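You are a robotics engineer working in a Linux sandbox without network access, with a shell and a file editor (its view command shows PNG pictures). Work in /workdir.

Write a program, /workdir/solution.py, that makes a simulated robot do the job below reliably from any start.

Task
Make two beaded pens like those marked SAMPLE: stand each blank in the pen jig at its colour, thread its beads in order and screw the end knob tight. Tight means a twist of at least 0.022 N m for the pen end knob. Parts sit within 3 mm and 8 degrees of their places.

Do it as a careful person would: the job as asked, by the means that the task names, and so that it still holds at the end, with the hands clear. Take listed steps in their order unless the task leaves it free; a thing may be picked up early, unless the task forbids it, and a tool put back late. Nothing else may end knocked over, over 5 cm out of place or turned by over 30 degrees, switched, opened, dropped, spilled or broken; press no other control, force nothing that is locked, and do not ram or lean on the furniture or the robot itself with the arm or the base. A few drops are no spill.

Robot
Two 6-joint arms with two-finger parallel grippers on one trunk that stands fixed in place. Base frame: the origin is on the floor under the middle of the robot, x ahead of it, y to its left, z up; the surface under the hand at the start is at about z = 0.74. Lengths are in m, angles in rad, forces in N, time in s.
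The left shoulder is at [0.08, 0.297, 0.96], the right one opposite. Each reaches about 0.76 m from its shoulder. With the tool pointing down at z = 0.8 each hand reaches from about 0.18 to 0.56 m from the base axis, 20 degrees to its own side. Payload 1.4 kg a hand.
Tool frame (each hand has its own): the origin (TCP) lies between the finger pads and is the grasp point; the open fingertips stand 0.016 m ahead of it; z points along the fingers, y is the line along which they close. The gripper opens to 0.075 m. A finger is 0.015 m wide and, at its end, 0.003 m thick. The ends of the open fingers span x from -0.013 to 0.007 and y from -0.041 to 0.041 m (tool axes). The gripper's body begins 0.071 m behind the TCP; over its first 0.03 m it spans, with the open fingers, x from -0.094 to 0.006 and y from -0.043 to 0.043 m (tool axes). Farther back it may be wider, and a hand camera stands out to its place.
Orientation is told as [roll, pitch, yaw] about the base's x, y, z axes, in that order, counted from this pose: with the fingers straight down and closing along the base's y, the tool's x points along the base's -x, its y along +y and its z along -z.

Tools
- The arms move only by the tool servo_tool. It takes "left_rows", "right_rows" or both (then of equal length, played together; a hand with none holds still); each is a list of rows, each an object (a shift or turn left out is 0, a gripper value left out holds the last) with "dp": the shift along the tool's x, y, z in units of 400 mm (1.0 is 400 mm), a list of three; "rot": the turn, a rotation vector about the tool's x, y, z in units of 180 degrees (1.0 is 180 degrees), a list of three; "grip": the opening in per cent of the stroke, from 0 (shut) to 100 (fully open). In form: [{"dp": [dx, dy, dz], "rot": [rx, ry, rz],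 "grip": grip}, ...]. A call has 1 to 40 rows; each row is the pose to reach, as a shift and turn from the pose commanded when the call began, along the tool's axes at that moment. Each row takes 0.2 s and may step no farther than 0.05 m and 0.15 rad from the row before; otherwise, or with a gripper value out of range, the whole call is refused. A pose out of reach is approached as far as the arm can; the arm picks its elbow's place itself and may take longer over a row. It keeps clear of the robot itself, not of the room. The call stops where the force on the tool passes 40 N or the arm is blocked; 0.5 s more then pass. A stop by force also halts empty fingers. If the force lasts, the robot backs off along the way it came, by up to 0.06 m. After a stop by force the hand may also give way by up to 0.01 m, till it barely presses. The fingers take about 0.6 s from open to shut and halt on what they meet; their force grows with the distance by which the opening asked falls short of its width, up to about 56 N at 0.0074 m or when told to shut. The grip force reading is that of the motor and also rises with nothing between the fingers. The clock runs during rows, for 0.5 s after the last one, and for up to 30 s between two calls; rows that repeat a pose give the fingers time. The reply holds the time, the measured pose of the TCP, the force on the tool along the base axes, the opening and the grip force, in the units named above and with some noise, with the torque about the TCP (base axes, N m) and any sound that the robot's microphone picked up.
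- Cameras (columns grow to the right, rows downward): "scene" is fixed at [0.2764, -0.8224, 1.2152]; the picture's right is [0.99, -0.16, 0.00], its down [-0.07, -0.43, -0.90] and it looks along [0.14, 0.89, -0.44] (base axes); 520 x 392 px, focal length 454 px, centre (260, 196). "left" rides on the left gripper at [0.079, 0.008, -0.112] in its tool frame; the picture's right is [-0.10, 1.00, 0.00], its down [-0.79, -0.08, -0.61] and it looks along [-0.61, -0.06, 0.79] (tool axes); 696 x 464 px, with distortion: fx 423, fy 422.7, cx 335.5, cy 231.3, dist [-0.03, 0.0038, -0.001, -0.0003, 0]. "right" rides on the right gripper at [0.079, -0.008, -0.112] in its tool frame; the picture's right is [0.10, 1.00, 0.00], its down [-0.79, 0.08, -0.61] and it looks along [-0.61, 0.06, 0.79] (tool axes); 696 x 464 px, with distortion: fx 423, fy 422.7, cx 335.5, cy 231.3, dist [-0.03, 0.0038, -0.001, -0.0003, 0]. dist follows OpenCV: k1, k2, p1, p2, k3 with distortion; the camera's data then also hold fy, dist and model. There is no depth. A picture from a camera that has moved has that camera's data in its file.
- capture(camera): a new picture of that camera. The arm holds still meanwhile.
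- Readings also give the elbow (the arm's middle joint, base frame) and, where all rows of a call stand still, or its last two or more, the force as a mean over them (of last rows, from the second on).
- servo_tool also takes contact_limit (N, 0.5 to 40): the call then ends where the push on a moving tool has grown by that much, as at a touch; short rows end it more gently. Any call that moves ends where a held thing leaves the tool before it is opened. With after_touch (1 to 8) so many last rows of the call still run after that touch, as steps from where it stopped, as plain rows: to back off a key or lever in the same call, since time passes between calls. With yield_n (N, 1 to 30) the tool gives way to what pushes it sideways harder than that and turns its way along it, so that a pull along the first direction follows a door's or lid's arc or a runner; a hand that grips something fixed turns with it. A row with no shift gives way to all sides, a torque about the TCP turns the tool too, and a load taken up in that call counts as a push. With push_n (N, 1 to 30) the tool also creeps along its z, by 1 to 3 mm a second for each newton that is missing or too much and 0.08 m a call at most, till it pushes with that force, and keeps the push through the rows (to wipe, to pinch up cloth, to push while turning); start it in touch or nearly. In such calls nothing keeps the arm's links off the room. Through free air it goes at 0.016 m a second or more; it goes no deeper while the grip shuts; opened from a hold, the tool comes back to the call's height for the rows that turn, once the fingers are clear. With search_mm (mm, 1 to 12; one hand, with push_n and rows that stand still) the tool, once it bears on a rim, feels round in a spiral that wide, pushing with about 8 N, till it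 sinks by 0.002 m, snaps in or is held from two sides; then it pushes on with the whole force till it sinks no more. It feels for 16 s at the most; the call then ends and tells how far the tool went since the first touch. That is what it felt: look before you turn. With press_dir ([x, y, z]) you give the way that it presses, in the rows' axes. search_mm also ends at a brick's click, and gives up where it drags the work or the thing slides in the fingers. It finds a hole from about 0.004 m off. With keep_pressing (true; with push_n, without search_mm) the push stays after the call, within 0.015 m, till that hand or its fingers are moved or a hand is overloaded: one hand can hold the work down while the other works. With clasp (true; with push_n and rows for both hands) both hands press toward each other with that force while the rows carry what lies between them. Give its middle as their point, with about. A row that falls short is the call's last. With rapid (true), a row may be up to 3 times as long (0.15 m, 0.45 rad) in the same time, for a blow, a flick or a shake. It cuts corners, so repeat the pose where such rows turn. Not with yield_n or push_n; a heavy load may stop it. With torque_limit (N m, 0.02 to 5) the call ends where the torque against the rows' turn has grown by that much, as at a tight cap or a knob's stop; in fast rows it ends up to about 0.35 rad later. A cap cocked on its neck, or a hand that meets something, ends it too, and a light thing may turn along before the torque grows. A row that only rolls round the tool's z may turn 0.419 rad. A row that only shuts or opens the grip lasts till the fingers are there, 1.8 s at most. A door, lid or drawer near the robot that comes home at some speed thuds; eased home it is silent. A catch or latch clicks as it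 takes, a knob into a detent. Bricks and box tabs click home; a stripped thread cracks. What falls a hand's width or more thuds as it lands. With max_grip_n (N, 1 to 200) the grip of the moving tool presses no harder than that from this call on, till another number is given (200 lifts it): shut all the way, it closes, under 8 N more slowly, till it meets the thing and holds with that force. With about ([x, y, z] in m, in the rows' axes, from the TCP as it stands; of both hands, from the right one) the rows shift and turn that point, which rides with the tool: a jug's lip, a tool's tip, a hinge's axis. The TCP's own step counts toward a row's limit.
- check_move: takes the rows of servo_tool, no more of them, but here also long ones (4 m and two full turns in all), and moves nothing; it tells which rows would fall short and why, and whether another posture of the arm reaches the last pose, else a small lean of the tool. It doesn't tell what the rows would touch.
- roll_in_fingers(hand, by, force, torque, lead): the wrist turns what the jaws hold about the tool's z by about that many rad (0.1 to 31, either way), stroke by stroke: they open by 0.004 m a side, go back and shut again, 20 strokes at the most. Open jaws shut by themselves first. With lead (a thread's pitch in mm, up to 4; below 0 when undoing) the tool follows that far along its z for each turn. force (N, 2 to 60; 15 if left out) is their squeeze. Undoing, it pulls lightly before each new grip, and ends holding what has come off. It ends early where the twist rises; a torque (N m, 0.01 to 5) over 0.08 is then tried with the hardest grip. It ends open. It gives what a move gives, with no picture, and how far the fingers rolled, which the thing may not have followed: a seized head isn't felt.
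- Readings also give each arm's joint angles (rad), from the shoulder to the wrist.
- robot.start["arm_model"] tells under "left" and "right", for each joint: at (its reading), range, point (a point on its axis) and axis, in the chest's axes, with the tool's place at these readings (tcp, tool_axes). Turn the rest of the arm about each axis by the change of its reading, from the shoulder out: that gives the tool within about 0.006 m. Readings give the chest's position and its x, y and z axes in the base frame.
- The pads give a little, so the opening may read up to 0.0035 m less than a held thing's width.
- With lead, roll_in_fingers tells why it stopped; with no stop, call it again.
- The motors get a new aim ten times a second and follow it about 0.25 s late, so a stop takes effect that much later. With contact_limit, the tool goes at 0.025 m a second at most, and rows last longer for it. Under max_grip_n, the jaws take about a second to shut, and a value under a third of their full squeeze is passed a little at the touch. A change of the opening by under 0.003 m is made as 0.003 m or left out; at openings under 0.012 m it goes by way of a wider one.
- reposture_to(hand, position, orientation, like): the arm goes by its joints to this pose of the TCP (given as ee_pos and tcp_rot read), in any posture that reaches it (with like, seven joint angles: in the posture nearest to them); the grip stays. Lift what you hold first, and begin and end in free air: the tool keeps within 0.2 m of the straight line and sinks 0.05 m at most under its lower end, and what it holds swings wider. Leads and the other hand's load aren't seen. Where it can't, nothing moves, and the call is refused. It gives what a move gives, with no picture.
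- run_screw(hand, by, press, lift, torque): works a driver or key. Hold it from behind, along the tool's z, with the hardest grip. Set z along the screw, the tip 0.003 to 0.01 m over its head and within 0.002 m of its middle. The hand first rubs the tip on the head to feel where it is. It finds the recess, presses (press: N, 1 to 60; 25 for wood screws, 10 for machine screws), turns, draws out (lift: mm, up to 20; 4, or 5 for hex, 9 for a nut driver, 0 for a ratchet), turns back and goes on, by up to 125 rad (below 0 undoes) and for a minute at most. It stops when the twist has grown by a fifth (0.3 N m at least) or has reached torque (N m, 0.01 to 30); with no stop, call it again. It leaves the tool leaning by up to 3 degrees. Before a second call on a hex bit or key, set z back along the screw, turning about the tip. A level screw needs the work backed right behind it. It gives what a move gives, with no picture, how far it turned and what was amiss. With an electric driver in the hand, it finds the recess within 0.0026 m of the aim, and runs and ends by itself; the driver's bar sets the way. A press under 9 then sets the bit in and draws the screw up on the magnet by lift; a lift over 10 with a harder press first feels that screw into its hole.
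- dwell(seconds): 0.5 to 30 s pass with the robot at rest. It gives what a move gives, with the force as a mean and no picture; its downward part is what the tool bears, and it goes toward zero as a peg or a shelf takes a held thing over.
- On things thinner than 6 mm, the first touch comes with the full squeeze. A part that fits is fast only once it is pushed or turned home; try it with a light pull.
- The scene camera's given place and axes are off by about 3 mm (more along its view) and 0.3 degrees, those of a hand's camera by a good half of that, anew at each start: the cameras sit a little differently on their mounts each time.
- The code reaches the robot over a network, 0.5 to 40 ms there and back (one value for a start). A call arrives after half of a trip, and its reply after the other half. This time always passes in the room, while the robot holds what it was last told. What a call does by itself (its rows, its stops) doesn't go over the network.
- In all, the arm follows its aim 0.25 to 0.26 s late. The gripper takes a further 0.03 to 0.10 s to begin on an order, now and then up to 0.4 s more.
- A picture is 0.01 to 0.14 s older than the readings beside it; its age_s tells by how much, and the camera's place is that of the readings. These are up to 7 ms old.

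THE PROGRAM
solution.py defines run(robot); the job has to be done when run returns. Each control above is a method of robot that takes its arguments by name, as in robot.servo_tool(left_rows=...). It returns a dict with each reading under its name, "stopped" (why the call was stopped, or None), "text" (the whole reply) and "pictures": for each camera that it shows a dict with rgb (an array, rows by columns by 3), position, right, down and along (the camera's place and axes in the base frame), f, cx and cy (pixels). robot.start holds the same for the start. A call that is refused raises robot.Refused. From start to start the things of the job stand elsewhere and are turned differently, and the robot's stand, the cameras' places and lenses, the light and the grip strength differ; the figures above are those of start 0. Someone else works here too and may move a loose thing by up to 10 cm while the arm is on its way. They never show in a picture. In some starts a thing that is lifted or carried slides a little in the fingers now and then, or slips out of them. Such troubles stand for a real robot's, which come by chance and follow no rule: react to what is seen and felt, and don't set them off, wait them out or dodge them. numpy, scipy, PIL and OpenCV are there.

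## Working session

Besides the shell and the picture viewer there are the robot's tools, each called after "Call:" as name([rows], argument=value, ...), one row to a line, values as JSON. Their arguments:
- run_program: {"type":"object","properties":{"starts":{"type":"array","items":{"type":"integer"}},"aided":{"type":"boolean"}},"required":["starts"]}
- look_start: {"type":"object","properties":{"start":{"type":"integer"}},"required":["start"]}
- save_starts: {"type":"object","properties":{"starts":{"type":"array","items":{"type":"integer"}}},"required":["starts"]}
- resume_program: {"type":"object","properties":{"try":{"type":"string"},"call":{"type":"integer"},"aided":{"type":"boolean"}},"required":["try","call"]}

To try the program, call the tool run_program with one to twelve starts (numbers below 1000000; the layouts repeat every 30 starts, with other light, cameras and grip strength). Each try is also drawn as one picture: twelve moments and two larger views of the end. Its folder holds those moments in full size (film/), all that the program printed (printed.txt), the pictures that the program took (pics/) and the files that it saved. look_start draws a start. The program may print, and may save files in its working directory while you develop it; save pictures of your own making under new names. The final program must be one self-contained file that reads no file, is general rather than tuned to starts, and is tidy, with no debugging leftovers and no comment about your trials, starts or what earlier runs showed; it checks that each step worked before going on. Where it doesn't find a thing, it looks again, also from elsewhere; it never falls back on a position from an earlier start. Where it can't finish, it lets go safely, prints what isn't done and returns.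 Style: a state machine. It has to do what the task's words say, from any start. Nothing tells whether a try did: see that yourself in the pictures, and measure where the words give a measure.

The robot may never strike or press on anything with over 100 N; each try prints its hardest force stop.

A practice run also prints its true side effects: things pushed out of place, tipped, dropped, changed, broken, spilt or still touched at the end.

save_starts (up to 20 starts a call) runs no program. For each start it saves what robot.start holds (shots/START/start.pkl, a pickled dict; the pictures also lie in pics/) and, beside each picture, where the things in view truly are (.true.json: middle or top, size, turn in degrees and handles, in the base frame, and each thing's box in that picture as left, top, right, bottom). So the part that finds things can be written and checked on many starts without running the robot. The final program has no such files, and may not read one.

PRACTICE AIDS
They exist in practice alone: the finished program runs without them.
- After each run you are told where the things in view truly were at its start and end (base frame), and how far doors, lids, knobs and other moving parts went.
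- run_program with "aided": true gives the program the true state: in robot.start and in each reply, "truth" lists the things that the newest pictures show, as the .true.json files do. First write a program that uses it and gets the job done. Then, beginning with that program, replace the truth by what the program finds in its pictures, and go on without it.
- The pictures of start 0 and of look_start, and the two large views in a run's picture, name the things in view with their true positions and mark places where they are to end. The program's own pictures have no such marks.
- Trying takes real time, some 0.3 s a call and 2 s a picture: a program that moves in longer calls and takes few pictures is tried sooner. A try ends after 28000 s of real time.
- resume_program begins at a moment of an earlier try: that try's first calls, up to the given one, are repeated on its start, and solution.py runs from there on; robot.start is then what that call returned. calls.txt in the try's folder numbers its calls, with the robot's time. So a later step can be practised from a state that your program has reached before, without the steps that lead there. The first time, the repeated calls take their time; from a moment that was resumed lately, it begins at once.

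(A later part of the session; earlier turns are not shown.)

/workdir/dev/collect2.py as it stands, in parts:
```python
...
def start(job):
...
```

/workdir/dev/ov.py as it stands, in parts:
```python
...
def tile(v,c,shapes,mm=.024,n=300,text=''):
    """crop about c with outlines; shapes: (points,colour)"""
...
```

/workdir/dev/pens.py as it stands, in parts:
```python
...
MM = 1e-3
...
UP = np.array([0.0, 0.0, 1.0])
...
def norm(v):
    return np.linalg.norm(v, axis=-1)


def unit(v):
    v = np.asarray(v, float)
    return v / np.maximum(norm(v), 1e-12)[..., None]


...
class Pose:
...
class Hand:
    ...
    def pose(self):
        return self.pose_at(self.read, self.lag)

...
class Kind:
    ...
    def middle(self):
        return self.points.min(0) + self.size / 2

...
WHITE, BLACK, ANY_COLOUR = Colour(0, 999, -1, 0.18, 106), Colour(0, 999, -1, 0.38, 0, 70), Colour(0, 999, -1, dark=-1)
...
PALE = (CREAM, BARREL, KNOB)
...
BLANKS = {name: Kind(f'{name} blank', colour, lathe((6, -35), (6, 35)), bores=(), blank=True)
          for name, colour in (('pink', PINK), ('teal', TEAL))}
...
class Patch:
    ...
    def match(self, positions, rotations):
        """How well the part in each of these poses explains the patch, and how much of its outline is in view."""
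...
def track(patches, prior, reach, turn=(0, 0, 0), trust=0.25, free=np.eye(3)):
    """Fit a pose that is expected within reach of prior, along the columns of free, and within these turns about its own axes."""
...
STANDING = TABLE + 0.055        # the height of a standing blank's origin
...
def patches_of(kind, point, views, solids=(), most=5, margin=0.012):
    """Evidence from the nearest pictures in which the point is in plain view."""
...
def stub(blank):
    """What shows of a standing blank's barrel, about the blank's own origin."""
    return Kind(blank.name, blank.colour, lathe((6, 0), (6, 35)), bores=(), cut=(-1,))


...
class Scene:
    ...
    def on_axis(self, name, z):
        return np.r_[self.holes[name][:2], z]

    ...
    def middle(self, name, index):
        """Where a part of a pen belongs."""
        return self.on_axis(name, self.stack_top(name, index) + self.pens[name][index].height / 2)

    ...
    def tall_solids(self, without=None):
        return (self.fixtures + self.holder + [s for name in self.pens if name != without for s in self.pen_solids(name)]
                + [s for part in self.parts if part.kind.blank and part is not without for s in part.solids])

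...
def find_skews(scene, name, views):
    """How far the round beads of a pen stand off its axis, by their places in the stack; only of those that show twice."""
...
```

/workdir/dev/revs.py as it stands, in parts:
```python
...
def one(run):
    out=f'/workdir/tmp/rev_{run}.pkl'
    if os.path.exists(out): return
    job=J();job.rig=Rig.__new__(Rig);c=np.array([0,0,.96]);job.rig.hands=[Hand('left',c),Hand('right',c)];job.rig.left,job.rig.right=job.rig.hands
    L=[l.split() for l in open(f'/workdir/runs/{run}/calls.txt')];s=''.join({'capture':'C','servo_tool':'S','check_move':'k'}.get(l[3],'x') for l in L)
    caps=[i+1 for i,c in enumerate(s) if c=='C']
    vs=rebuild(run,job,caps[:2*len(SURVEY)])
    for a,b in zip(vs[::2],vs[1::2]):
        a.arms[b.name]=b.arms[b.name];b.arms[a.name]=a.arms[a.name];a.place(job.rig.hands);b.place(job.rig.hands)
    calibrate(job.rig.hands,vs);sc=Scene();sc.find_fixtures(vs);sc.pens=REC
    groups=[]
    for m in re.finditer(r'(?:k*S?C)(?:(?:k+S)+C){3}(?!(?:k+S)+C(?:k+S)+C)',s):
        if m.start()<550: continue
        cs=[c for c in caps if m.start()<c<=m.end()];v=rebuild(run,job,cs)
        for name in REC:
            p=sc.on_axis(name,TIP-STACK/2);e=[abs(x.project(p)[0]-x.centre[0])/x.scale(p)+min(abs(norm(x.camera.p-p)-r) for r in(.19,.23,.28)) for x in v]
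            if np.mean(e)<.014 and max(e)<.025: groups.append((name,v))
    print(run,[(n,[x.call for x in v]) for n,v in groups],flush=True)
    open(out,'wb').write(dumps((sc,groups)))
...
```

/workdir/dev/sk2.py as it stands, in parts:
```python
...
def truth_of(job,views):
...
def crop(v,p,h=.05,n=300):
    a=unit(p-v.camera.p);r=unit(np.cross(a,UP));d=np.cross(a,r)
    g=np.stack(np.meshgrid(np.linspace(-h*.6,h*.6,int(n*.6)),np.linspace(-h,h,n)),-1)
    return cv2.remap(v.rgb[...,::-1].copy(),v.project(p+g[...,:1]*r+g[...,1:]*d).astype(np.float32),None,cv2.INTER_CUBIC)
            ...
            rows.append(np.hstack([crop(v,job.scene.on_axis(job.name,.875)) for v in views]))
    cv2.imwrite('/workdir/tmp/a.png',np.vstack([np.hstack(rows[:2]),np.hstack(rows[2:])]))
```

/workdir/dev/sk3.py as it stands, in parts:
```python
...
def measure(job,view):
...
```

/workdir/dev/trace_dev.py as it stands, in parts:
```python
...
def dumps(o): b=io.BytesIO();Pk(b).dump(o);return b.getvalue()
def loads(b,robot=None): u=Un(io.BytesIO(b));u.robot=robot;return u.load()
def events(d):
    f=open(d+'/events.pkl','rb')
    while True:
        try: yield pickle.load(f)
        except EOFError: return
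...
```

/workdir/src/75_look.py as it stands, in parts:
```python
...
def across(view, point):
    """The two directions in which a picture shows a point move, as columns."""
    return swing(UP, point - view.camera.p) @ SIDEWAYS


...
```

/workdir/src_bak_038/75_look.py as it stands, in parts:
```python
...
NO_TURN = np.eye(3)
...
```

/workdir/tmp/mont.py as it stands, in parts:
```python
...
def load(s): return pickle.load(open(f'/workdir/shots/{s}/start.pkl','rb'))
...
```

```bash
cd /workdir && cat dev/sk2.py | head -30; python - <<'E'
s=open('/workdir/dev/revs.py').read()
s=s.replace("""r'(?:k*S?C)(?:(?:k+S)+C){3}(?!(?:k+S)+C(?:k+S)+C)'""","""r'(?=(C(?:(?:k+S)+C){3}))'""").replace("if m.start()<c<=m.end()]","if m.start()<c<=m.end(1)]").replace("if m.start()<550: continue","if m.start()<550 or groups and m.start()<groups[-1][1][-1].call: continue")
open('/workdir/dev/revs.py','w').write(s)
E
rm tmp/rev_*; OMP_NUM_THREADS=1 OPENBLAS_NUM_THREADS=1 python dev/revs.py 087 089 | sed -E 's/, [0-9]+, [0-9]+, [0-9]+\]//g; s/[]()['"'"']//g'
```

```text
import sys,glob;sys.path.insert(0,'/workdir/dev')
from trace_dev import *
def cases(*pats):
    for run in sorted(sum([glob.glob(f'/workdir/runs/{a}*') for a in pats],[])):
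        cks=sorted(glob.glob(run+'/ck/*_review.pkl'),key=lambda f:int(f.split('/')[-1].split('_')[0]))
        for call,state,name,b,r in events(run):
            if name=='find_skew':
                f=[f for f in cks if int(f.split('/')[-1].split('_')[0])<call][-1]
                job,_=loads(open(f,'rb').read());a,k=loads(b)
                yield os.path.basename(run),call,job,next(x for x in a if isinstance(x,list) and isinstance(x[0],View))
def truth_of(job,views):
    h=job.scene.holes[job.name];T={}
    for v in views:
        for t in v.truth:
            c=np.array(t['centre'])
            if norm(c[:2]-h[:2])<.016 and .82<c[2]<.925: T[t['name'],round(c[2],2)]=c
    P=np.array(sorted(T.values(),key=lambda c:c[2]))
    if len(P)!=7: return None
    best=None
    for i,j in ((0,6),(0,5),(0,4)):
        d=P[:,:2]-(P[i,:2]+(P[:,2:]-P[i,2])/(P[j,2]-P[i,2])*(P[j,:2]-P[i,:2]))
        if best is None: best=d
    return best[1:6]*1e3
def crop(v,p,h=.05,n=300):
    a=unit(p-v.camera.p);r=unit(np.cross(a,UP));d=np.cross(a,r)
    g=np.stack(np.meshgrid(np.linspace(-h*.6,h*.6,int(n*.6)),np.linspace(-h,h,n)),-1)
    return cv2.remap(v.rgb[...,::-1].copy(),v.project(p+g[...,:1]*r+g[...,1:]*d).astype(np.float32),None,cv2.INTER_CUBIC)
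if __name__=='__main__':
    rows=[]
    for run,call,job,views in cases('083_start15[1235]'):
087_start180 pink, 770, pink, 913, teal, 1042, teal, 1226
087_start181 pink, 780, pink, 936, teal, 1061, teal, 1241
087_start182 pink, 1025, pink, 1144
087_start183 pink, 682, pink, 824, teal, 894, teal, 1062
087_start184 pink, 816, pink, 956, teal, 1079, teal, 1246
087_start185 pink, 802, pink, 922, teal, 1018, teal, 1190
087_start186 pink, 716, pink, 840, teal, 940, teal, 1140
087_start187 pink, 817, pink, 965, teal, 1136, teal, 1336
087_start188 pink, 1097, pink, 1221, teal, 1340, teal, 1516
087_start189 pink, 699, pink, 831, teal, 924, teal, 1124
089_start190 pink, 700, pink, 820, teal, 929, teal, 1109
089_start191 pink, 822, pink, 850, pink, 878, pink, 998, teal, 1074, teal, 1241
089_start192 pink, 729, pink, 848, teal, 985, teal, 1153
089_start193 pink, 722, pink, 846, teal, 938, teal, 1138
089_start194 pink, 846, pink, 970, teal, 1116, teal, 1140, teal, 1324
089_start195 pink, 780, pink, 904, teal, 1067, teal, 1219
089_start196 pink, 1174, pink, 1308, teal, 1397, teal, 1565
089_start197 pink, 699, pink, 823, teal, 919, teal, 1119
089_start212 pink, 773, pink, 901, teal, 1019, teal, 1195
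089_start198 teal, 910, pink, 1077, teal, 1313, teal, 1481
```

```bash
cd /workdir && cat > dev/sk4.py <<'E'
import sys,glob;sys.path.insert(0,'/workdir/dev')
from sk2 import *
class J: pass
def allcases():
    """tag, scene, name, views, truth"""
    for f in sorted(glob.glob('/workdir/tmp/rev_*.pkl')):
        sc,gs=loads(open(f,'rb').read())
        for n,vs in gs:
            if (f.split('start')[1][:-4],vs[0].call)!=('198',910): yield f"{f.split('start')[1][:-4]}:{vs[0].call}",sc,n,vs,None
    for run in sorted(sum([glob.glob(f'/workdir/runs/{a}*') for a in('078','079','080','082','083','084','085','086')],[])):
        cks=sorted(glob.glob(run+'/ck/*_review.pkl'),key=lambda f:int(f.split('/')[-1].split('_')[0]))
        for call,state,name,b,r in events(run):
            if name in('find_skew','find_skews'):
                f=[f for f in cks if int(f.split('/')[-1].split('_')[0])<call][-1]
                job,_=loads(open(f,'rb').read());a,k=loads(b);vs=next(x for x in a if isinstance(x,list) and isinstance(x[0],View))
                yield f"{os.path.basename(run)}:{call}",job.scene,job.name,vs,truth_of(job,vs)
if __name__=='__main__':
    D=list(allcases());open('/workdir/tmp/revall.pkl','wb').write(dumps(D));print(len(D))
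    for tag,sc,n,vs,T in D:
        r=find_skews(sc,n,vs);w=max(map(norm,r.values()))*1e3
        if w>1.2 or len(r)<4 or T is not None and norm(T).max()>1.3 or tag[:3]=='212': print(tag,n,len(vs),{i:round(float(norm(d))*1e3,1) for i,d in r.items()},None if T is None else norm(T))
        if tag in('212:1019','194:1116'):
            j=J();j.scene=sc;j.name=n
            from sk3 import measure
            for v in vs: s,m=measure(j,v);print('   ',s*10,m[:,1],m[:,2])
E
python dev/sk4.py
```

```text
140
180:913 pink 4 {0: 2.3, 1: 0.3, 3: 0.3, 4: 0.4} None
180:1042 teal 4 {1: 0.4, 3: 0.4, 4: 0.5} None
180:1226 teal 4 {1: 0.3, 3: 0.4, 4: 0.7} None
181:1061 teal 4 {1: 0.3, 3: 0.3, 4: 0.1} None
181:1241 teal 4 {1: 0.3, 3: 0.2, 4: 0.3} None
183:1062 teal 4 {1: 0.4, 3: 0.4, 4: 0.3} None
185:1018 teal 4 {1: 0.5, 3: 0.7, 4: 0.1} None
186:716 pink 4 {0: 0.4, 1: 0.5, 3: 1.3, 4: 0.2} None
187:1336 teal 4 {1: 0.6, 3: 0.4, 4: 0.1} None
188:1340 teal 4 {1: 0.1, 3: 0.5, 4: 0.1} None
188:1516 teal 4 {1: 0.2, 3: 0.2, 4: 0.3} None
189:924 teal 4 {1: 0.3, 3: 0.9, 4: 0.3} None
189:1124 teal 4 {1: 0.2, 3: 0.4, 4: 0.2} None
191:850 pink 4 {0: 2.2, 1: 0.8, 3: 0.7, 4: 0.7} None
191:878 pink 4 {0: 1.9, 1: 0.8, 3: 0.2, 4: 0.5} None
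191:1241 teal 4 {1: 0.4, 3: 0.3, 4: 0.1} None
192:985 teal 4 {1: 0.2, 3: 0.4, 4: 0.4} None
192:1153 teal 4 {1: 0.4, 3: 0.3, 4: 0.3} None
193:1138 teal 4 {1: 0.4, 3: 0.3, 4: 0.3} None
194:1116 teal 4 {1: 0.6, 2: 13.8, 3: 0.6, 4: 0.4} None
    [ 8.6 -5.1  0. ] [-1.2 -0.3 -0.5 -0.5 -0.8 -1.1 -0.5] [1.1 0.9 1.3 0.3 1.3 1.2 0.5]
    [-2.  -9.8  0. ] [-1.8 -1.2 -0.6 -1.  -1.8 -0.9 -1.6] [1.3 0.8 1.3 0.6 1.2 1.7 0.9]
    [ 8.7  4.9 -0. ] [ 1.   0.9  0.3 13.4  1.2  0.2  nan] [0.9 0.9 1.3 0.8 1.  1.4 0. ]
    [ 4.1 -9.1  0. ] [-1.3 -0.4 -0.4 -0.6 -1.4 -0.6 -1. ] [1.2 0.8 1.3 0.4 1.2 1.4 1. ]
194:1140 teal 4 {1: 0.2, 2: 13.5, 3: 0.7, 4: 0.3} None
194:1324 teal 4 {1: 0.1, 3: 0.2, 4: 0.7} None
195:1067 teal 4 {1: 0.4, 3: 0.7, 4: 0.2} None
195:1219 teal 4 {1: 0.3, 3: 0.5, 4: 0.2} None
196:1397 teal 4 {1: 0.2, 3: 0.3, 4: 0.5} None
196:1565 teal 4 {1: 0.5, 3: 0.8, 4: 0.4} None
198:1313 teal 4 {1: 0.1, 2: 7.8, 3: 0.1, 4: 0.4} None
212:773 pink 4 {0: 0.6, 1: 0.7, 3: 0.8, 4: 0.2} None
212:901 pink 4 {0: 0.1, 1: 0.6, 3: 0.3, 4: 0.1} None
212:1019 teal 4 {1: 0.4, 3: 0.7, 4: 0.1} None
    [ 4.1 -9.1  0. ] [-0.1  0.5  0.1 -1.   0.7  1.   1. ] [1.2 1.  1.5 0.1 1.2 1.5 0.4]
    [ 9.9  1.  -0. ] [-0.2  0.6 -0.   3.   0.4 -0.1 -6.7] [1.1 0.8 1.5 0.3 1.2 1.5 0.6]
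    [-7.3 -6.8  0. ] [  nan  -1.6   0.6 -11.3   2.    1.2   1.5] [0.  0.8 1.  0.6 0.9 1.4 1.1]
    [-2.  -9.8  0. ] [  1.9   1.8   1.7 -11.    3.7   2.9   2.9] [1.1 1.  1.5 0.5 1.1 1.5 0.4]Traceback (most recent call last):
  File "/workdir/dev/sk4.py", line 20, in <module>
    r=find_skews(sc,n,vs);w=max(map(norm,r.values()))*1e3
                            ~~~^^^^^^^^^^^^^^^^^^^^^^
ValueError: max() iterable argument is empty
```

```bash
cd /workdir && cat > tmp/r1.py <<'E'
import sys;sys.path.insert(0,'/workdir/dev')
from sk2 import *
D=loads(open('/workdir/tmp/revall.pkl','rb').read())
ims=[]
for tag,sc,n,vs,T in D:
    if tag in('212:1019','194:1116','198:1313','180:1042','181:1061','185:1018','188:1340','192:985','195:1067','196:1397','189:924','190:929'):
        for v in vs:
            im=crop(v,sc.middle(n,2),.03,240);cv2.putText(im,tag,(2,12),0,.4,(0,255,255));ims.append(im)
cv2.imwrite('/workdir/tmp/a.png',np.vstack([np.hstack(ims[i:i+12]) for i in range(0,len(ims),12)]))
E
python tmp/r1.py
```

```text
(no output)
```

View /workdir/tmp/a.png

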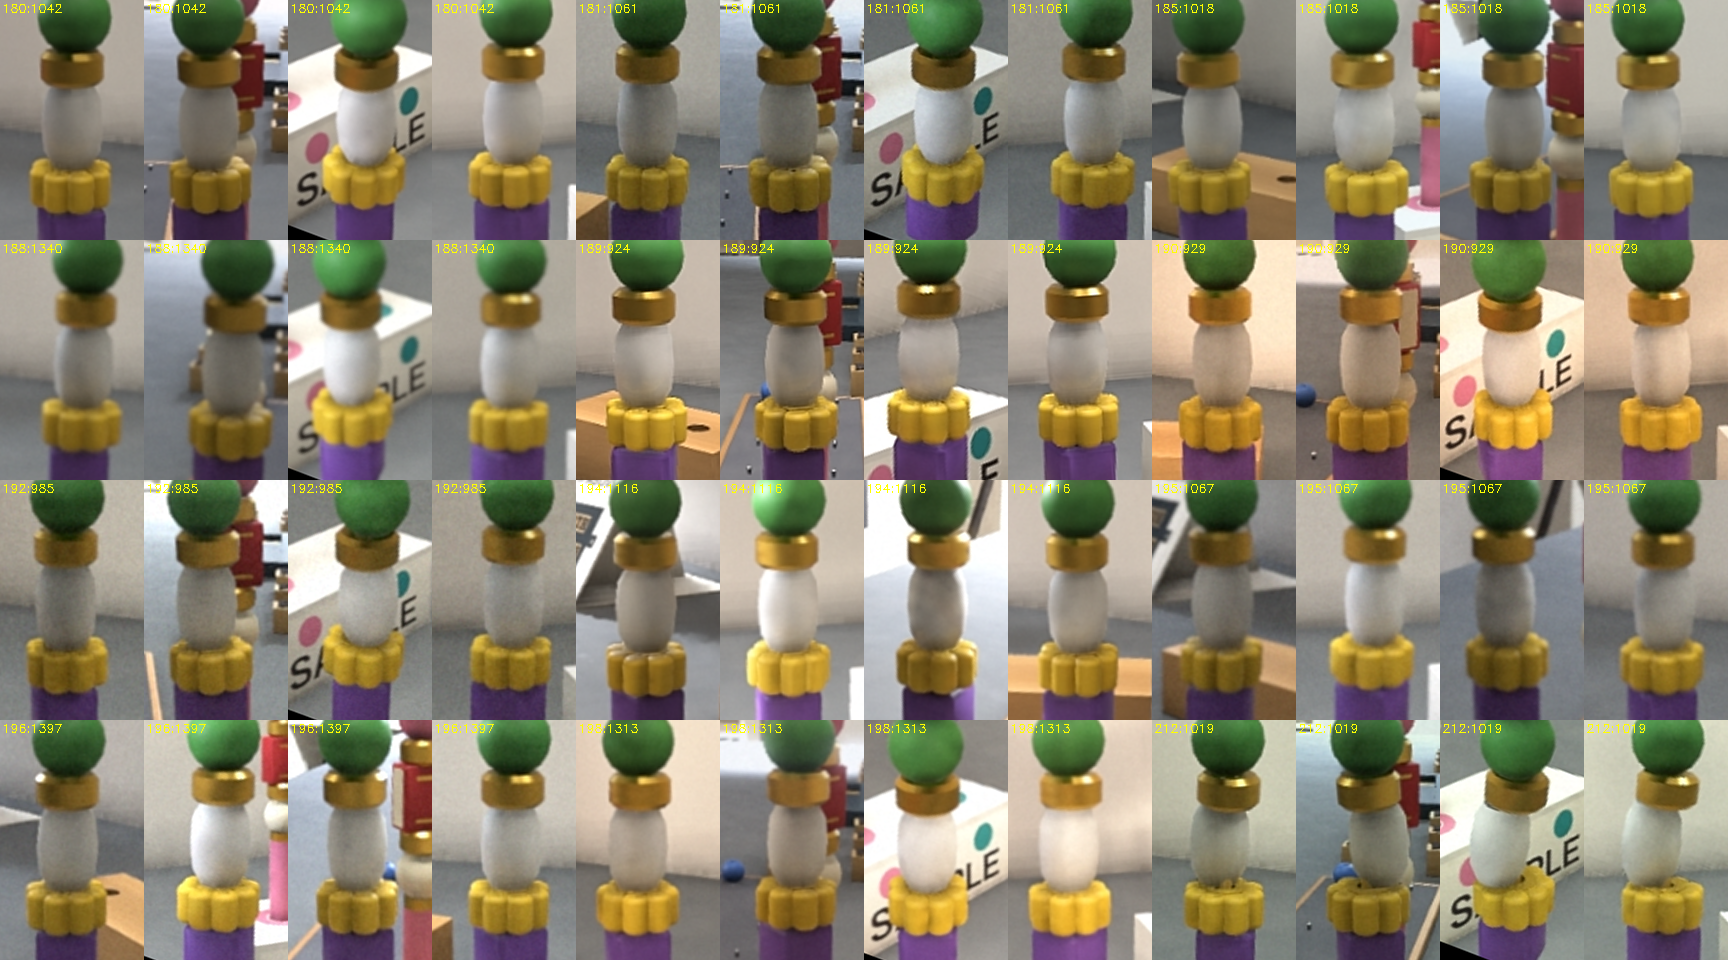

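```bash
cd /workdir && grep -n "def across" -A6 src/75_look.py; cat > dev/sk5.py <<'E'
import sys,glob;sys.path.insert(0,'/workdir/dev')
from sk2 import *
from multiprocessing import Pool

def sight_stack(scene, name, view):
    """For the barrel (-1) and each coloured bead of a pen that a picture shows: how far from its place it shows."""
    parts = {-1: (stub(BLANKS[name]), scene.on_axis(name, STANDING))}
    parts.update((index, (kind, scene.middle(name, index))) for index, kind in enumerate(scene.pens[name]) if kind not in PALE)
    shown = {}
    for index, (kind, point) in parts.items():
        patches = patches_of(kind, point, [view], scene.tall_solids(name), margin=0.014)
        fit = patches and track(patches, Pose(point, NO_TURN), 0.01, (0, 0, 1.0 * kind.square), 0.06, across(view, point))
        if fit and fit.quality > 0.55:
            shown[index] = point + kind.middle, fit.pose.p - point, fit.quality
    return shown
D=loads(open('/workdir/tmp/revall.pkl','rb').read())
def one(i):
    tag,sc,n,vs,T=D[i]
    return [sight_stack(sc,n,v) for v in vs]
if __name__=='__main__':
    R=Pool(2).map(one,range(len(D)));pickle.dump(R,open('/workdir/tmp/sk5.pkl','wb'))
    for (tag,sc,n,vs,T),r in zip(D,R):
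        dz=[round(1e3*(s[4][1][2]-s[-1][1][2]),1) for s in r if 4 in s and -1 in s]
        if len(dz)<3 or abs(np.median(dz))>1.5 or min(len(s) for s in r)<4: print(tag,n,[len(s) for s in r],np.array(dz),np.array([s[4][2] for s in r if 4 in s]))
E
time OMP_NUM_THREADS=1 OPENBLAS_NUM_THREADS=1 python dev/sk5.py
```

```text
4:def across(view, point):
5-    """The two directions in which a picture shows a point move, as columns."""
6-    return swing(UP, point - view.camera.p) @ SIDEWAYS
7-
8-
9-def far_finger(view, tool):
10-    return 1 if tool.local(view.camera.p)[1] < 0 else -1
189:924 teal [5, 4, 4, 5] [0.9 0.1] [1.7 1.6 1.6]
191:822 pink [5, 4, 5, 4] [-0.1  0.2] [1.5 1.3 1.7 1.3]
192:729 pink [5, 5, 4, 4] [0.3 0.8] [1.6 1.7 1.5 1.4]
192:848 pink [5, 5, 4, 4] [-0.1  0.9] [1.5 1.6 1.5 1.3]
212:1195 teal [3, 2, 3, 3] [] []
078_start45:739 pink [4, 3, 5] [2.6] [1.3 1.5 1.2]
078_start45:759 pink [4, 4, 5] [0.8] [1.  1.1 1.6]
078_start45:783 pink [4, 3, 5] [2.4] [1.1 1.4 1.3]
078_start45:801 pink [4, 4, 4] [] [1.2 1.3 1.1]
078_start45:922 pink [4, 3, 5] [2.2] [1.1 1.4 1.1]
078_start45:941 pink [4, 4, 5] [0.6] [1.3 1.2 1.6]
078_start45:961 pink [4, 4, 4] [] [1.4 1.4 1.4]
078_start45:1002 pink [4, 3, 5] [-2.] [1.3 1.5 1.3]
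079_start45:739 pink [4, 3, 5] [2.6] [1.3 1.5 1.1]
079_start45:758 pink [4, 4, 5] [1.4] [0.9 1.5 1.3]
079_start45:777 pink [4, 4, 3] [] [1.5 1.3 1.1]
080_start45:709 pink [4, 3, 5] [-0.1] [1.5 1.4 1.6]
082_start45:739 pink [4, 3, 5] [2.8] [1.3 1.5 1.1]
082_start45:757 pink [4, 4, 5] [1.1] [1.1 1.2 1.5]
082_start45:780 pink [4, 3, 5] [0.] [1.2 1.  1.5]
082_start45:800 pink [4, 4, 5] [0.] [1.5 1.2 1.4]
083_start150:755 pink [5, 5, 3] [0.8 0.2] [1.6 1.5 1.5]
083_start150:872 pink [4, 5, 3] [0.1] [1.6 1.6 1.5]
083_start150:952 teal [4, 4, 2] [] [1.5 1.5 1.6]
083_start150:1116 teal [4, 2, 5] [0.3] [1.6 1.8 1.3]
083_start151:720 pink [5, 4, 2] [0.9] [1.5 1.5 1.4]
083_start151:873 pink [4, 5, 2] [0.6] [1.6 1.6 1.2]
083_start151:958 teal [5, 4, 2] [1.6] [1.5 1.5 1.5]
083_start151:978 teal [4, 4, 2] [] [1.5 1.6 1.5]
083_start151:1155 teal [4, 2, 5] [1.6] [1.8 1.7 1.6]
083_start152:797 pink [4, 5, 2] [0.4] [1.6 1.6 1.4]
083_start152:920 pink [4, 5, 2] [-0.9] [1.6 1.6 1.1]
083_start152:940 pink [4, 5, 2] [-0.8] [1.6 1.6 1.1]
083_start152:960 pink [4, 5, 2] [0.2] [1.6 1.5 1.1]
083_start152:979 pink [4, 5, 2] [-1.1] [1.6 1.6 1.1]
083_start152:998 pink [4, 5, 2] [0.3] [1.6 1.7 1.1]
083_start152:1018 pink [4, 5, 2] [-1.5] [1.6 1.7 1.1]
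083_start152:1063 pink [4, 5, 2] [-1.4] [1.6 1.7 1.1]
083_start152:1133 teal [5, 4, 2] [1.1] [1.4 1.5 1.5]
083_start152:1306 teal [4, 2, 5] [1.6] [1.7 1.6 1.6]
083_start153:721 pink [5, 5, 3] [-0.1 -0.3] [1.4 1.5 1.5]
083_start153:866 pink [4, 4, 2] [] [1.5 1.5 1.2]
083_start153:944 teal [5, 5, 2] [-0.3  2. ] [1.5 1.6 1.5]
083_start153:962 teal [4, 5, 2] [1.4] [1.6 1.6 1.5]
083_start153:1155 teal [4, 2, 5] [1.5] [1.7 1.7 1.6]
083_start154:1006 pink [4, 5, 3] [ 0.7 -2.7] [1.6 1.5 1.6]
083_start154:1131 pink [4, 5, 3] [-0.] [1.6 1.6 1.6]
083_start155:778 pink [4, 5, 3] [0.8] [1.6 1.5 1.5]
083_start155:895 pink [4, 5, 2] [0.1] [1.6 1.5 1.2]
083_start155:1030 teal [5, 4, 2] [-0.8] [1.5 1.6 1.5]
083_start155:1050 teal [4, 5, 2] [1.3] [1.6 1.6 1.4]
083_start155:1223 teal [4, 3, 5] [1.2] [1.6 1.6 1.5]
083_start156:822 pink [4, 4, 2] [0.] [1.4 1.5 1.6]
083_start156:943 pink [4, 4, 2] [] [1.5 1.7 1.1]
083_start156:1027 teal [5, 5, 2] [1.1 1.8] [1.4 1.4 1.6]
083_start156:1203 teal [4, 2, 5] [1.3] [1.6 1.6 1.5]
083_start177:811 pink [4, 4, 2] [-1.] [1.5 1.6 1.4]
083_start177:936 pink [4, 4, 2] [] [1.5 1.7 1.1]
083_start177:1049 teal [5, 4, 2] [0.8] [1.3 1.6 1.4]
083_start177:1226 teal [4, 2, 5] [2.2] [1.4 1.3 1.6]
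real	0m51.699s
user	1m37.075s
sys	0m2.225s
```

```bash
cd /workdir && cat > dev/sk6.py <<'E'
import sys,glob;sys.path.insert(0,'/workdir/dev')
from sk5 import *
R=pickle.load(open('/workdir/tmp/sk5.pkl','rb'))
def upright_line(heights, offsets):
    leans, shifts = (grid.reshape(-1, 1) for grid in np.meshgrid(np.linspace(-0.06, 0.06, 25), np.linspace(-8, 8, 161) * MM))
    misses = offsets - shifts - leans * (heights - heights.mean())
    best=(np.log1p((misses / MM) ** 2) + 50 * leans ** 2).sum(1).argmin()
    return np.poly1d([leans[best,0],shifts[best,0]-leans[best,0]*heights.mean()])
A=np.linspace(-10,10,81)*MM
def profiles(i):
    tag,sc,n,vs,T=D[i];out=collections.defaultdict(list)
    for view,shown in zip(vs,R[i]):
        if len(shown)<4: continue
        side=unit(np.cross(sc.holes[n]-view.camera.p,UP))
        P_,M_=np.array([s[0] for s in shown.values()]),np.array([s[1] for s in shown.values()])
        line=upright_line(P_[:,2],M_@side);rest=np.median(M_-np.outer(M_@side,side),0)
        for index,kind in enumerate(sc.pens[n][:-1]):
            if kind.square: continue
            p=sc.middle(n,index);p=p+line(p[2])*side+rest;pr=[]
            for k in (kind,dataclasses.replace(kind,bores=(),cut=(-1,1)),dataclasses.replace(kind,colour=ANY_COLOUR,bores=(),cut=(-1,1)),dataclasses.replace(kind,colour=ANY_COLOUR,bores=()),dataclasses.replace(kind,bores=())):
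                for patch in patches_of(k,p,[view],sc.tall_solids(n),margin=.014):
                    G=np.array([p+a*side+z*MM*UP for a in A for z in(-1.5,-.75,0,.75,1.5)])
                    pr.append(patch.match(G,np.tile(NO_TURN,(len(G),1,1)))[0].reshape(len(A),-1))
            if pr: out[index].append((side,np.array(pr)))
    return dict(out)
if __name__=='__main__':
    pickle.dump(Pool(2).map(profiles,range(len(D))),open('/workdir/tmp/sk6.pkl','wb'))
E
time OMP_NUM_THREADS=1 OPENBLAS_NUM_THREADS=1 python dev/sk6.py
cat > tmp/r2.py <<'E'
import sys;sys.path.insert(0,'/workdir/dev')
from sk6 import *
PR=pickle.load(open('/workdir/tmp/sk6.pkl','rb'))
G=np.array([(x,y,0) for x in A for y in A])
def solve(rows,var,prior=.02):
    tot=sum(np.interp(G@s,A,ndimage.gaussian_filter1d(p[var].max(1),2)) for s,p in rows)-prior*norm(G)/MM
    return G[tot.argmax()]*1e3,(tot.max()-tot[norm(G)<=1.0*MM].max())
for var in range(5):
    st=collections.defaultdict(list);pos=[]
    for (tag,sc,n,vs,T),pr in zip(D,PR):
        for i,rows in pr.items():
            if len(rows)<2: continue
            d,g=solve(rows,var);k=sc.pens[n][i].name
            t=np.array([3.5,0]) if tag=='212:1019' and i==2 else np.zeros(2) if T is None else T[i]
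            if T is None and 'start' in tag: continue
            if norm(t)>1.5: pos.append(f'{k[0]}{norm(t):.1f}>{norm(d):.1f}/{g:.2f}')
            else: st[k].append((norm(d),g))
    print('var',var)
    for k,v in st.items(): v=np.array(v);print('  ',k,len(v),np.sort(v[:,0])[-5:],np.sort(v[:,1])[-3:]*10)
    print('  ',*pos)
E
python tmp/r2.py
```

```text
var 0
   cream ball 84 [1.6 1.8 1.8 1.8 2.5] [2.2 2.5 2.6]
   gold spacer 215 [1.2 1.2 1.2 1.5 1.8] [0.2 0.4 0.9]
   pink ball 67 [0.8 0.8 0.9 1.  1.2] [0.  0.1 0.4]
   yellow daisy 55 [0.6 0.6 0.6 0.6 0.9] [0. 0. 0.]
   white barrel 54 [0.8 0.8 1.  1.8 3.3] [0.  0.3 1.5]
   green ball 55 [0.6 0.6 0.6 0.6 1.1] [0. 0. 0.]
   w3.5>4.1/0.64 p5.8>5.5/0.87 p4.2>3.3/0.77 p4.3>1.0/0.00 p2.6>0.2/0.00 p3.4>2.4/0.14 p2.5>1.0/0.00 p2.0>0.6/0.00 p2.1>1.8/0.06 p5.8>5.3/0.87 p4.7>4.0/1.33 p5.8>5.7/0.91 p4.6>3.0/0.81 p3.4>2.8/0.88 g2.9>2.0/0.18 g4.6>4.4/0.63 g5.7>4.7/0.67 g5.8>4.8/0.67 g5.3>5.0/0.65 g5.8>4.8/0.65 g6.1>5.2/0.71 g6.1>6.0/0.66 p5.8>1.0/0.02 p3.8>2.7/0.71 p2.9>3.3/1.14 p2.0>0.9/0.00
var 1
   cream ball 84 [1.6 1.8 1.8 2.  2.5] [5.  5.1 5.7]
   gold spacer 215 [1.9 2.  2.  2.2 3.3] [1.2 4.9 5. ]
   pink ball 67 [0.8 0.9 1.  1.  1.2] [0.  0.1 0.7]
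   yellow daisy 55 [0.6 0.6 0.6 0.7 0.8] [0. 0. 0.]
   white barrel 54 [ 0.8  0.8  0.8  2.8 10.1] [0.  1.3 2.6]
   green ball 55 [0.6 0.6 0.8 0.8 0.9] [0. 0. 0.]
   w3.5>4.1/0.78 p5.8>5.7/1.46 p4.2>3.2/1.07 p4.3>0.8/0.00 p2.6>0.2/0.00 p3.4>2.4/0.28 p2.5>1.0/0.00 p2.0>0.6/0.00 p2.1>1.8/0.11 p5.8>5.7/1.42 p4.7>3.8/2.14 p5.8>5.5/1.41 p4.6>3.0/1.33 p3.4>2.8/1.32 g2.9>2.0/0.44 g4.6>4.3/0.97 g5.7>4.8/1.06 g5.8>4.8/1.08 g5.3>5.3/1.02 g5.8>4.8/1.09 g6.1>5.2/1.11 g6.1>6.0/1.07 p5.8>1.0/0.05 p3.8>2.7/1.30 p2.9>3.1/1.99 p2.0>0.9/0.00
var 2
   cream ball 84 [1.8 1.8 2.3 2.8 3.3] [2.4 2.7 2.8]
   gold spacer 215 [1.9 2.  2.1 2.3 3.3] [1.3 1.6 2.1]
   pink ball 67 [0.8 0.9 1.  1.  1.1] [0.  0.1 0.2]
   yellow daisy 55 [0.6 0.7 0.8 0.8 0.8] [0. 0. 0.]
   white barrel 54 [0.6 0.7 0.8 0.8 0.8] [0. 0. 0.]
   green ball 55 [0.6 0.6 0.6 0.8 0.9] [0. 0. 0.]
   w3.5>3.9/0.67 p5.8>5.9/0.56 p4.2>3.9/0.58 p4.3>1.0/0.00 p2.6>0.2/0.00 p3.4>2.6/0.16 p2.5>1.0/0.00 p2.0>0.6/0.00 p2.1>1.8/0.06 p5.8>5.7/0.52 p4.7>3.8/1.04 p5.8>5.5/0.55 p4.6>3.1/0.69 p3.4>2.8/0.64 g2.9>2.0/0.21 g4.6>4.0/0.36 g5.7>4.8/0.41 g5.8>4.8/0.41 g5.3>5.2/0.41 g5.8>4.8/0.43 g6.1>5.2/0.38 g6.1>6.0/0.35 p5.8>1.0/0.03 p3.8>2.7/0.67 p2.9>3.3/0.82 p2.0>0.7/0.00
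var 3
   cream ball 84 [1.5 1.6 1.8 1.8 2.4] [1.1 1.2 1.3]
   gold spacer 215 [1.  1.  1.1 1.1 1.3] [0.  0.1 0.1]
   pink ball 67 [0.6 0.8 0.8 1.  1.1] [0.  0.  0.1]
   yellow daisy 55 [0.6 0.6 0.6 0.8 0.9] [0. 0. 0.]
   white barrel 54 [0.6 0.6 0.7 0.8 0.8] [0. 0. 0.]
   green ball 55 [0.6 0.6 0.6 0.6 0.9] [0. 0. 0.]
   w3.5>3.9/0.48 p5.8>5.4/0.30 p4.2>3.4/0.39 p4.3>0.8/0.00 p2.6>0.2/0.00 p3.4>2.1/0.07 p2.5>1.0/0.00 p2.0>0.6/0.00 p2.1>1.8/0.03 p5.8>5.3/0.28 p4.7>4.0/0.61 p5.8>5.2/0.30 p4.6>3.0/0.37 p3.4>2.8/0.42 g2.9>2.2/0.08 g4.6>4.2/0.12 g5.7>5.0/0.16 g5.8>4.8/0.15 g5.3>5.0/0.16 g5.8>4.8/0.15 g6.1>4.8/0.18 g6.1>5.5/0.20 p5.8>1.2/0.03 p3.8>2.4/0.26 p2.9>3.1/0.48 p2.0>0.9/0.00
var 4
   cream ball 84 [1.6 1.8 1.8 1.8 2.4] [2.2 2.2 2.6]
   gold spacer 215 [1.  1.1 1.1 1.5 1.8] [0.1 0.3 0.9]
   pink ball 67 [0.8 0.8 0.9 1.  1.2] [0.  0.1 0.4]
   yellow daisy 55 [0.6 0.6 0.6 0.8 0.9] [0. 0. 0.]
   white barrel 54 [0.8 0.8 1.  1.8 3.3] [0.  0.3 1.6]
   green ball 55 [0.6 0.6 0.6 0.6 1.1] [0. 0. 0.]
   w3.5>4.1/0.67 p5.8>5.5/0.87 p4.2>3.3/0.77 p4.3>1.0/0.00 p2.6>0.2/0.00 p3.4>2.4/0.14 p2.5>1.0/0.00 p2.0>0.6/0.00 p2.1>1.8/0.06 p5.8>5.3/0.87 p4.7>4.0/1.33 p5.8>5.7/0.91 p4.6>3.0/0.81 p3.4>2.8/0.88 g2.9>2.4/0.18 g4.6>4.4/0.59 g5.7>4.8/0.61 g5.8>4.8/0.65 g5.3>5.2/0.62 g5.8>4.8/0.64 g6.1>4.9/0.67 g6.1>6.0/0.68 p5.8>1.0/0.02 p3.8>2.7/0.71 p2.9>3.3/1.14 p2.0>0.9/0.00
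real	1m29.633s
user	2m37.279s
sys	0m12.499s
```

```bash
cd /workdir && grep -n "def squeezing" -A28 src/70_plan.py; grep -n "def screwing" -A42 src/70_plan.py; grep -n "def holding" -A5 src/*.py; grep -n "def attitude" -A6 src/*.py; cat dev/go.sh dev/ed.py; grep -h -E "straighten|find_skew|grip |stands" runs/08[456]_*/log.txt | cut -c1-150 | head -60
```

```text
258:    def squeezing(self, name, centre, way):
259-        """The hand and the tool's axes for closing on a point of a pen, as nearly as may be along a way, and leaning that way."""
260-        space, pitch = Space(self.scene.tall_solids(name)), 45 * DEG
261-        options = []
262-        for hand in self.rig.hands:
263-            for yaw, merit in headings(hand, pitch, [centre + 0.02 * UP, centre], space, 0.04, self.resting(hand)).items():
264-                along = attitude(yaw, pitch)[:, 1] @ unit(way)
265-                R = rot_exp(-math.copysign(8 * DEG, along) * ahead(attitude(yaw, pitch))) @ attitude(yaw, pitch)
266-                if all(hand.joints_for(holding(centre + shift, R), 0.05) is not None for shift in (0, 0.02 * UP - BACK_OFF * ahead(R))):
267-                    options.append((abs(along) + 0.1 * merit, hand, R))
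268-        if not options:
269-            raise Setback(f'no room to straighten the {name} pen')
270-        return max(options, key=lambda option: option[0])[1:]
271-
272-    def screwing(self, name):
273-        """The hand that turns the knob, its pitch and stroke, and the pose in which the other holds the barrel."""
274-        space = Space(self.scene.tall_solids(name))
275-        knob = [self.scene.on_axis(name, TIP + rise) for rise in (0.035, 0.002)]
276-        barrel = self.scene.on_axis(name, JIG_TOP + 0.0145)
277-        options = []
278-        for worker, pitch in itertools.product(self.rig.hands, np.array([62, 66, 70]) * DEG):
279-            holder = self.rig.other(worker)
280-            holds = headings(holder, pitch, [barrel], self.scene.space(name), 0.036, self.resting(holder))
281-            for yaw in sorted(holds, key=holds.get)[::-1][:8:2]:
282-                hold = holding(barrel - 0.0035 * ahead(attitude(yaw, pitch)), attitude(yaw, pitch))
283-                q = holder.joints_for(hold)
284-                if q is None:
285-                    continue
286-                for slope in np.array([25, 35, 45, 60]) * DEG:
272:    def screwing(self, name):
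273-        """The hand that turns the knob, its pitch and stroke, and the pose in which the other holds the barrel."""
274-        space = Space(self.scene.tall_solids(name))
275-        knob = [self.scene.on_axis(name, TIP + rise) for rise in (0.035, 0.002)]
276-        barrel = self.scene.on_axis(name, JIG_TOP + 0.0145)
277-        options = []
278-        for worker, pitch in itertools.product(self.rig.hands, np.array([62, 66, 70]) * DEG):
279-            holder = self.rig.other(worker)
280-            holds = headings(holder, pitch, [barrel], self.scene.space(name), 0.036, self.resting(holder))
281-            for yaw in sorted(holds, key=holds.get)[::-1][:8:2]:
282-                hold = holding(barrel - 0.0035 * ahead(attitude(yaw, pitch)), attitude(yaw, pitch))
283-                q = holder.joints_for(hold)
284-                if q is None:
285-                    continue
286-                for slope in np.array([25, 35, 45, 60]) * DEG:
287-                    yaws = headings(worker, slope, knob, space, 0.03, holder.spheres(q, 0.034))
288-                    first, last = longest_stroke([own for own in yaws if (own - yaw) * holder.side > 25 * DEG])
289-                    merit = first - last + 0.5 * holds[yaw] + 5 * pitch - 0.4 * abs(slope - 0.6)
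290-                    options.append((merit, worker, slope, first, last, hold))
291-        options = [option for option in options if option[3] - option[4] > 0.5]
292-        if not options:
293-            raise Setback(f'no room to screw the {name} pen tight')
294-        return max(options, key=lambda option: option[0])[1:]
295-
296-
297-def lift_of(part):
298-    """How far a part is raised to get it clear of its place."""
299-    return 0.075 if part.kind.blank else 0.05
src/70_plan.py:14:def holding(point, R):
src/70_plan.py-15-    return Pose(point - R @ GRIP, R)
src/70_plan.py-16-
src/70_plan.py-17-
src/70_plan.py-18-def ahead(R):
src/70_plan.py-19-    """The level direction in which a tool with these axes faces."""
src/10_geom.py:97:def attitude(yaw, pitch, roll=0.0):
src/10_geom.py-98-    """Tool axes for fingers that point down, raised by pitch toward the heading yaw."""
src/10_geom.py-99-    return rot_z(yaw) @ rot_y(-pitch) @ rot_x(roll) @ FINGERS_DOWN
src/10_geom.py-100-
src/10_geom.py-101-
#!/bin/bash
# go.sh [checkpoint|-] [until-expression]
cd /workdir; sh dev/build.sh
R=None; [ -n "$1" ] && [ "$1" != "-" ] && R="'$(ls /workdir/runs/$1)'"
cat > solution.py <<EOT
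import sys;sys.path.insert(0,'/workdir/dev')
import trace_dev
def run(robot):
    trace_dev.main(robot,resume=$R,until=lambda j:${2:-False},quick=${3:-False})
EOT
python -c "import solution"
def sub(f,a,b,n=1):
    import glob
    f=glob.glob(f'/workdir/src/{f}*')[0] if f[0].isdigit() else f
    s=open(f).read();assert s.count(a)==n,(f,a,s.count(a));open(f,'w').write(s.replace(a,b))
   923 find_skews n4 0:0.3 1:0.3 3:1.0 4:0.7 worst [-1. -0.] true 4:[-0.2  1. ]
   742 find_skews n4 0:0.3 1:0.8 3:0.6 4:5.0 worst [-0.9 -4.9] true 4:[-0.2 -5.8]
== 742 straighten ('pink', 6) t848 real14
The pink ball of the pink pen stands 5.0 mm off the rod.
   751 grip 16.8 F29.9 z897.5
   766 find_skews n4 0:0.3 1:0.0 3:0.4 4:2.8 worst [ 2.2 -1.7] true 4:[ 3.4 -1.6]
== 766 straighten ('pink', 6) t877 real63
The pink ball of the pink pen stands 2.8 mm off the rod.
   777 grip 16.5 F30.1 z897.6
   794 find_skews n4 0:0.2 1:1.0 3:0.4 4:3.2 worst [2.7 1.7] true 4:[2.6 1.2]
== 794 straighten ('pink', 6) t922 real116
The pink ball of the pink pen stands 3.2 mm off the rod.
   803 grip 17.2 F36.9 z895.3
   818 find_skews n4 0:0.2 1:0.7 3:1.0 4:1.1 worst [ 0.9 -0.7] true 4:[2.  0.4]
```

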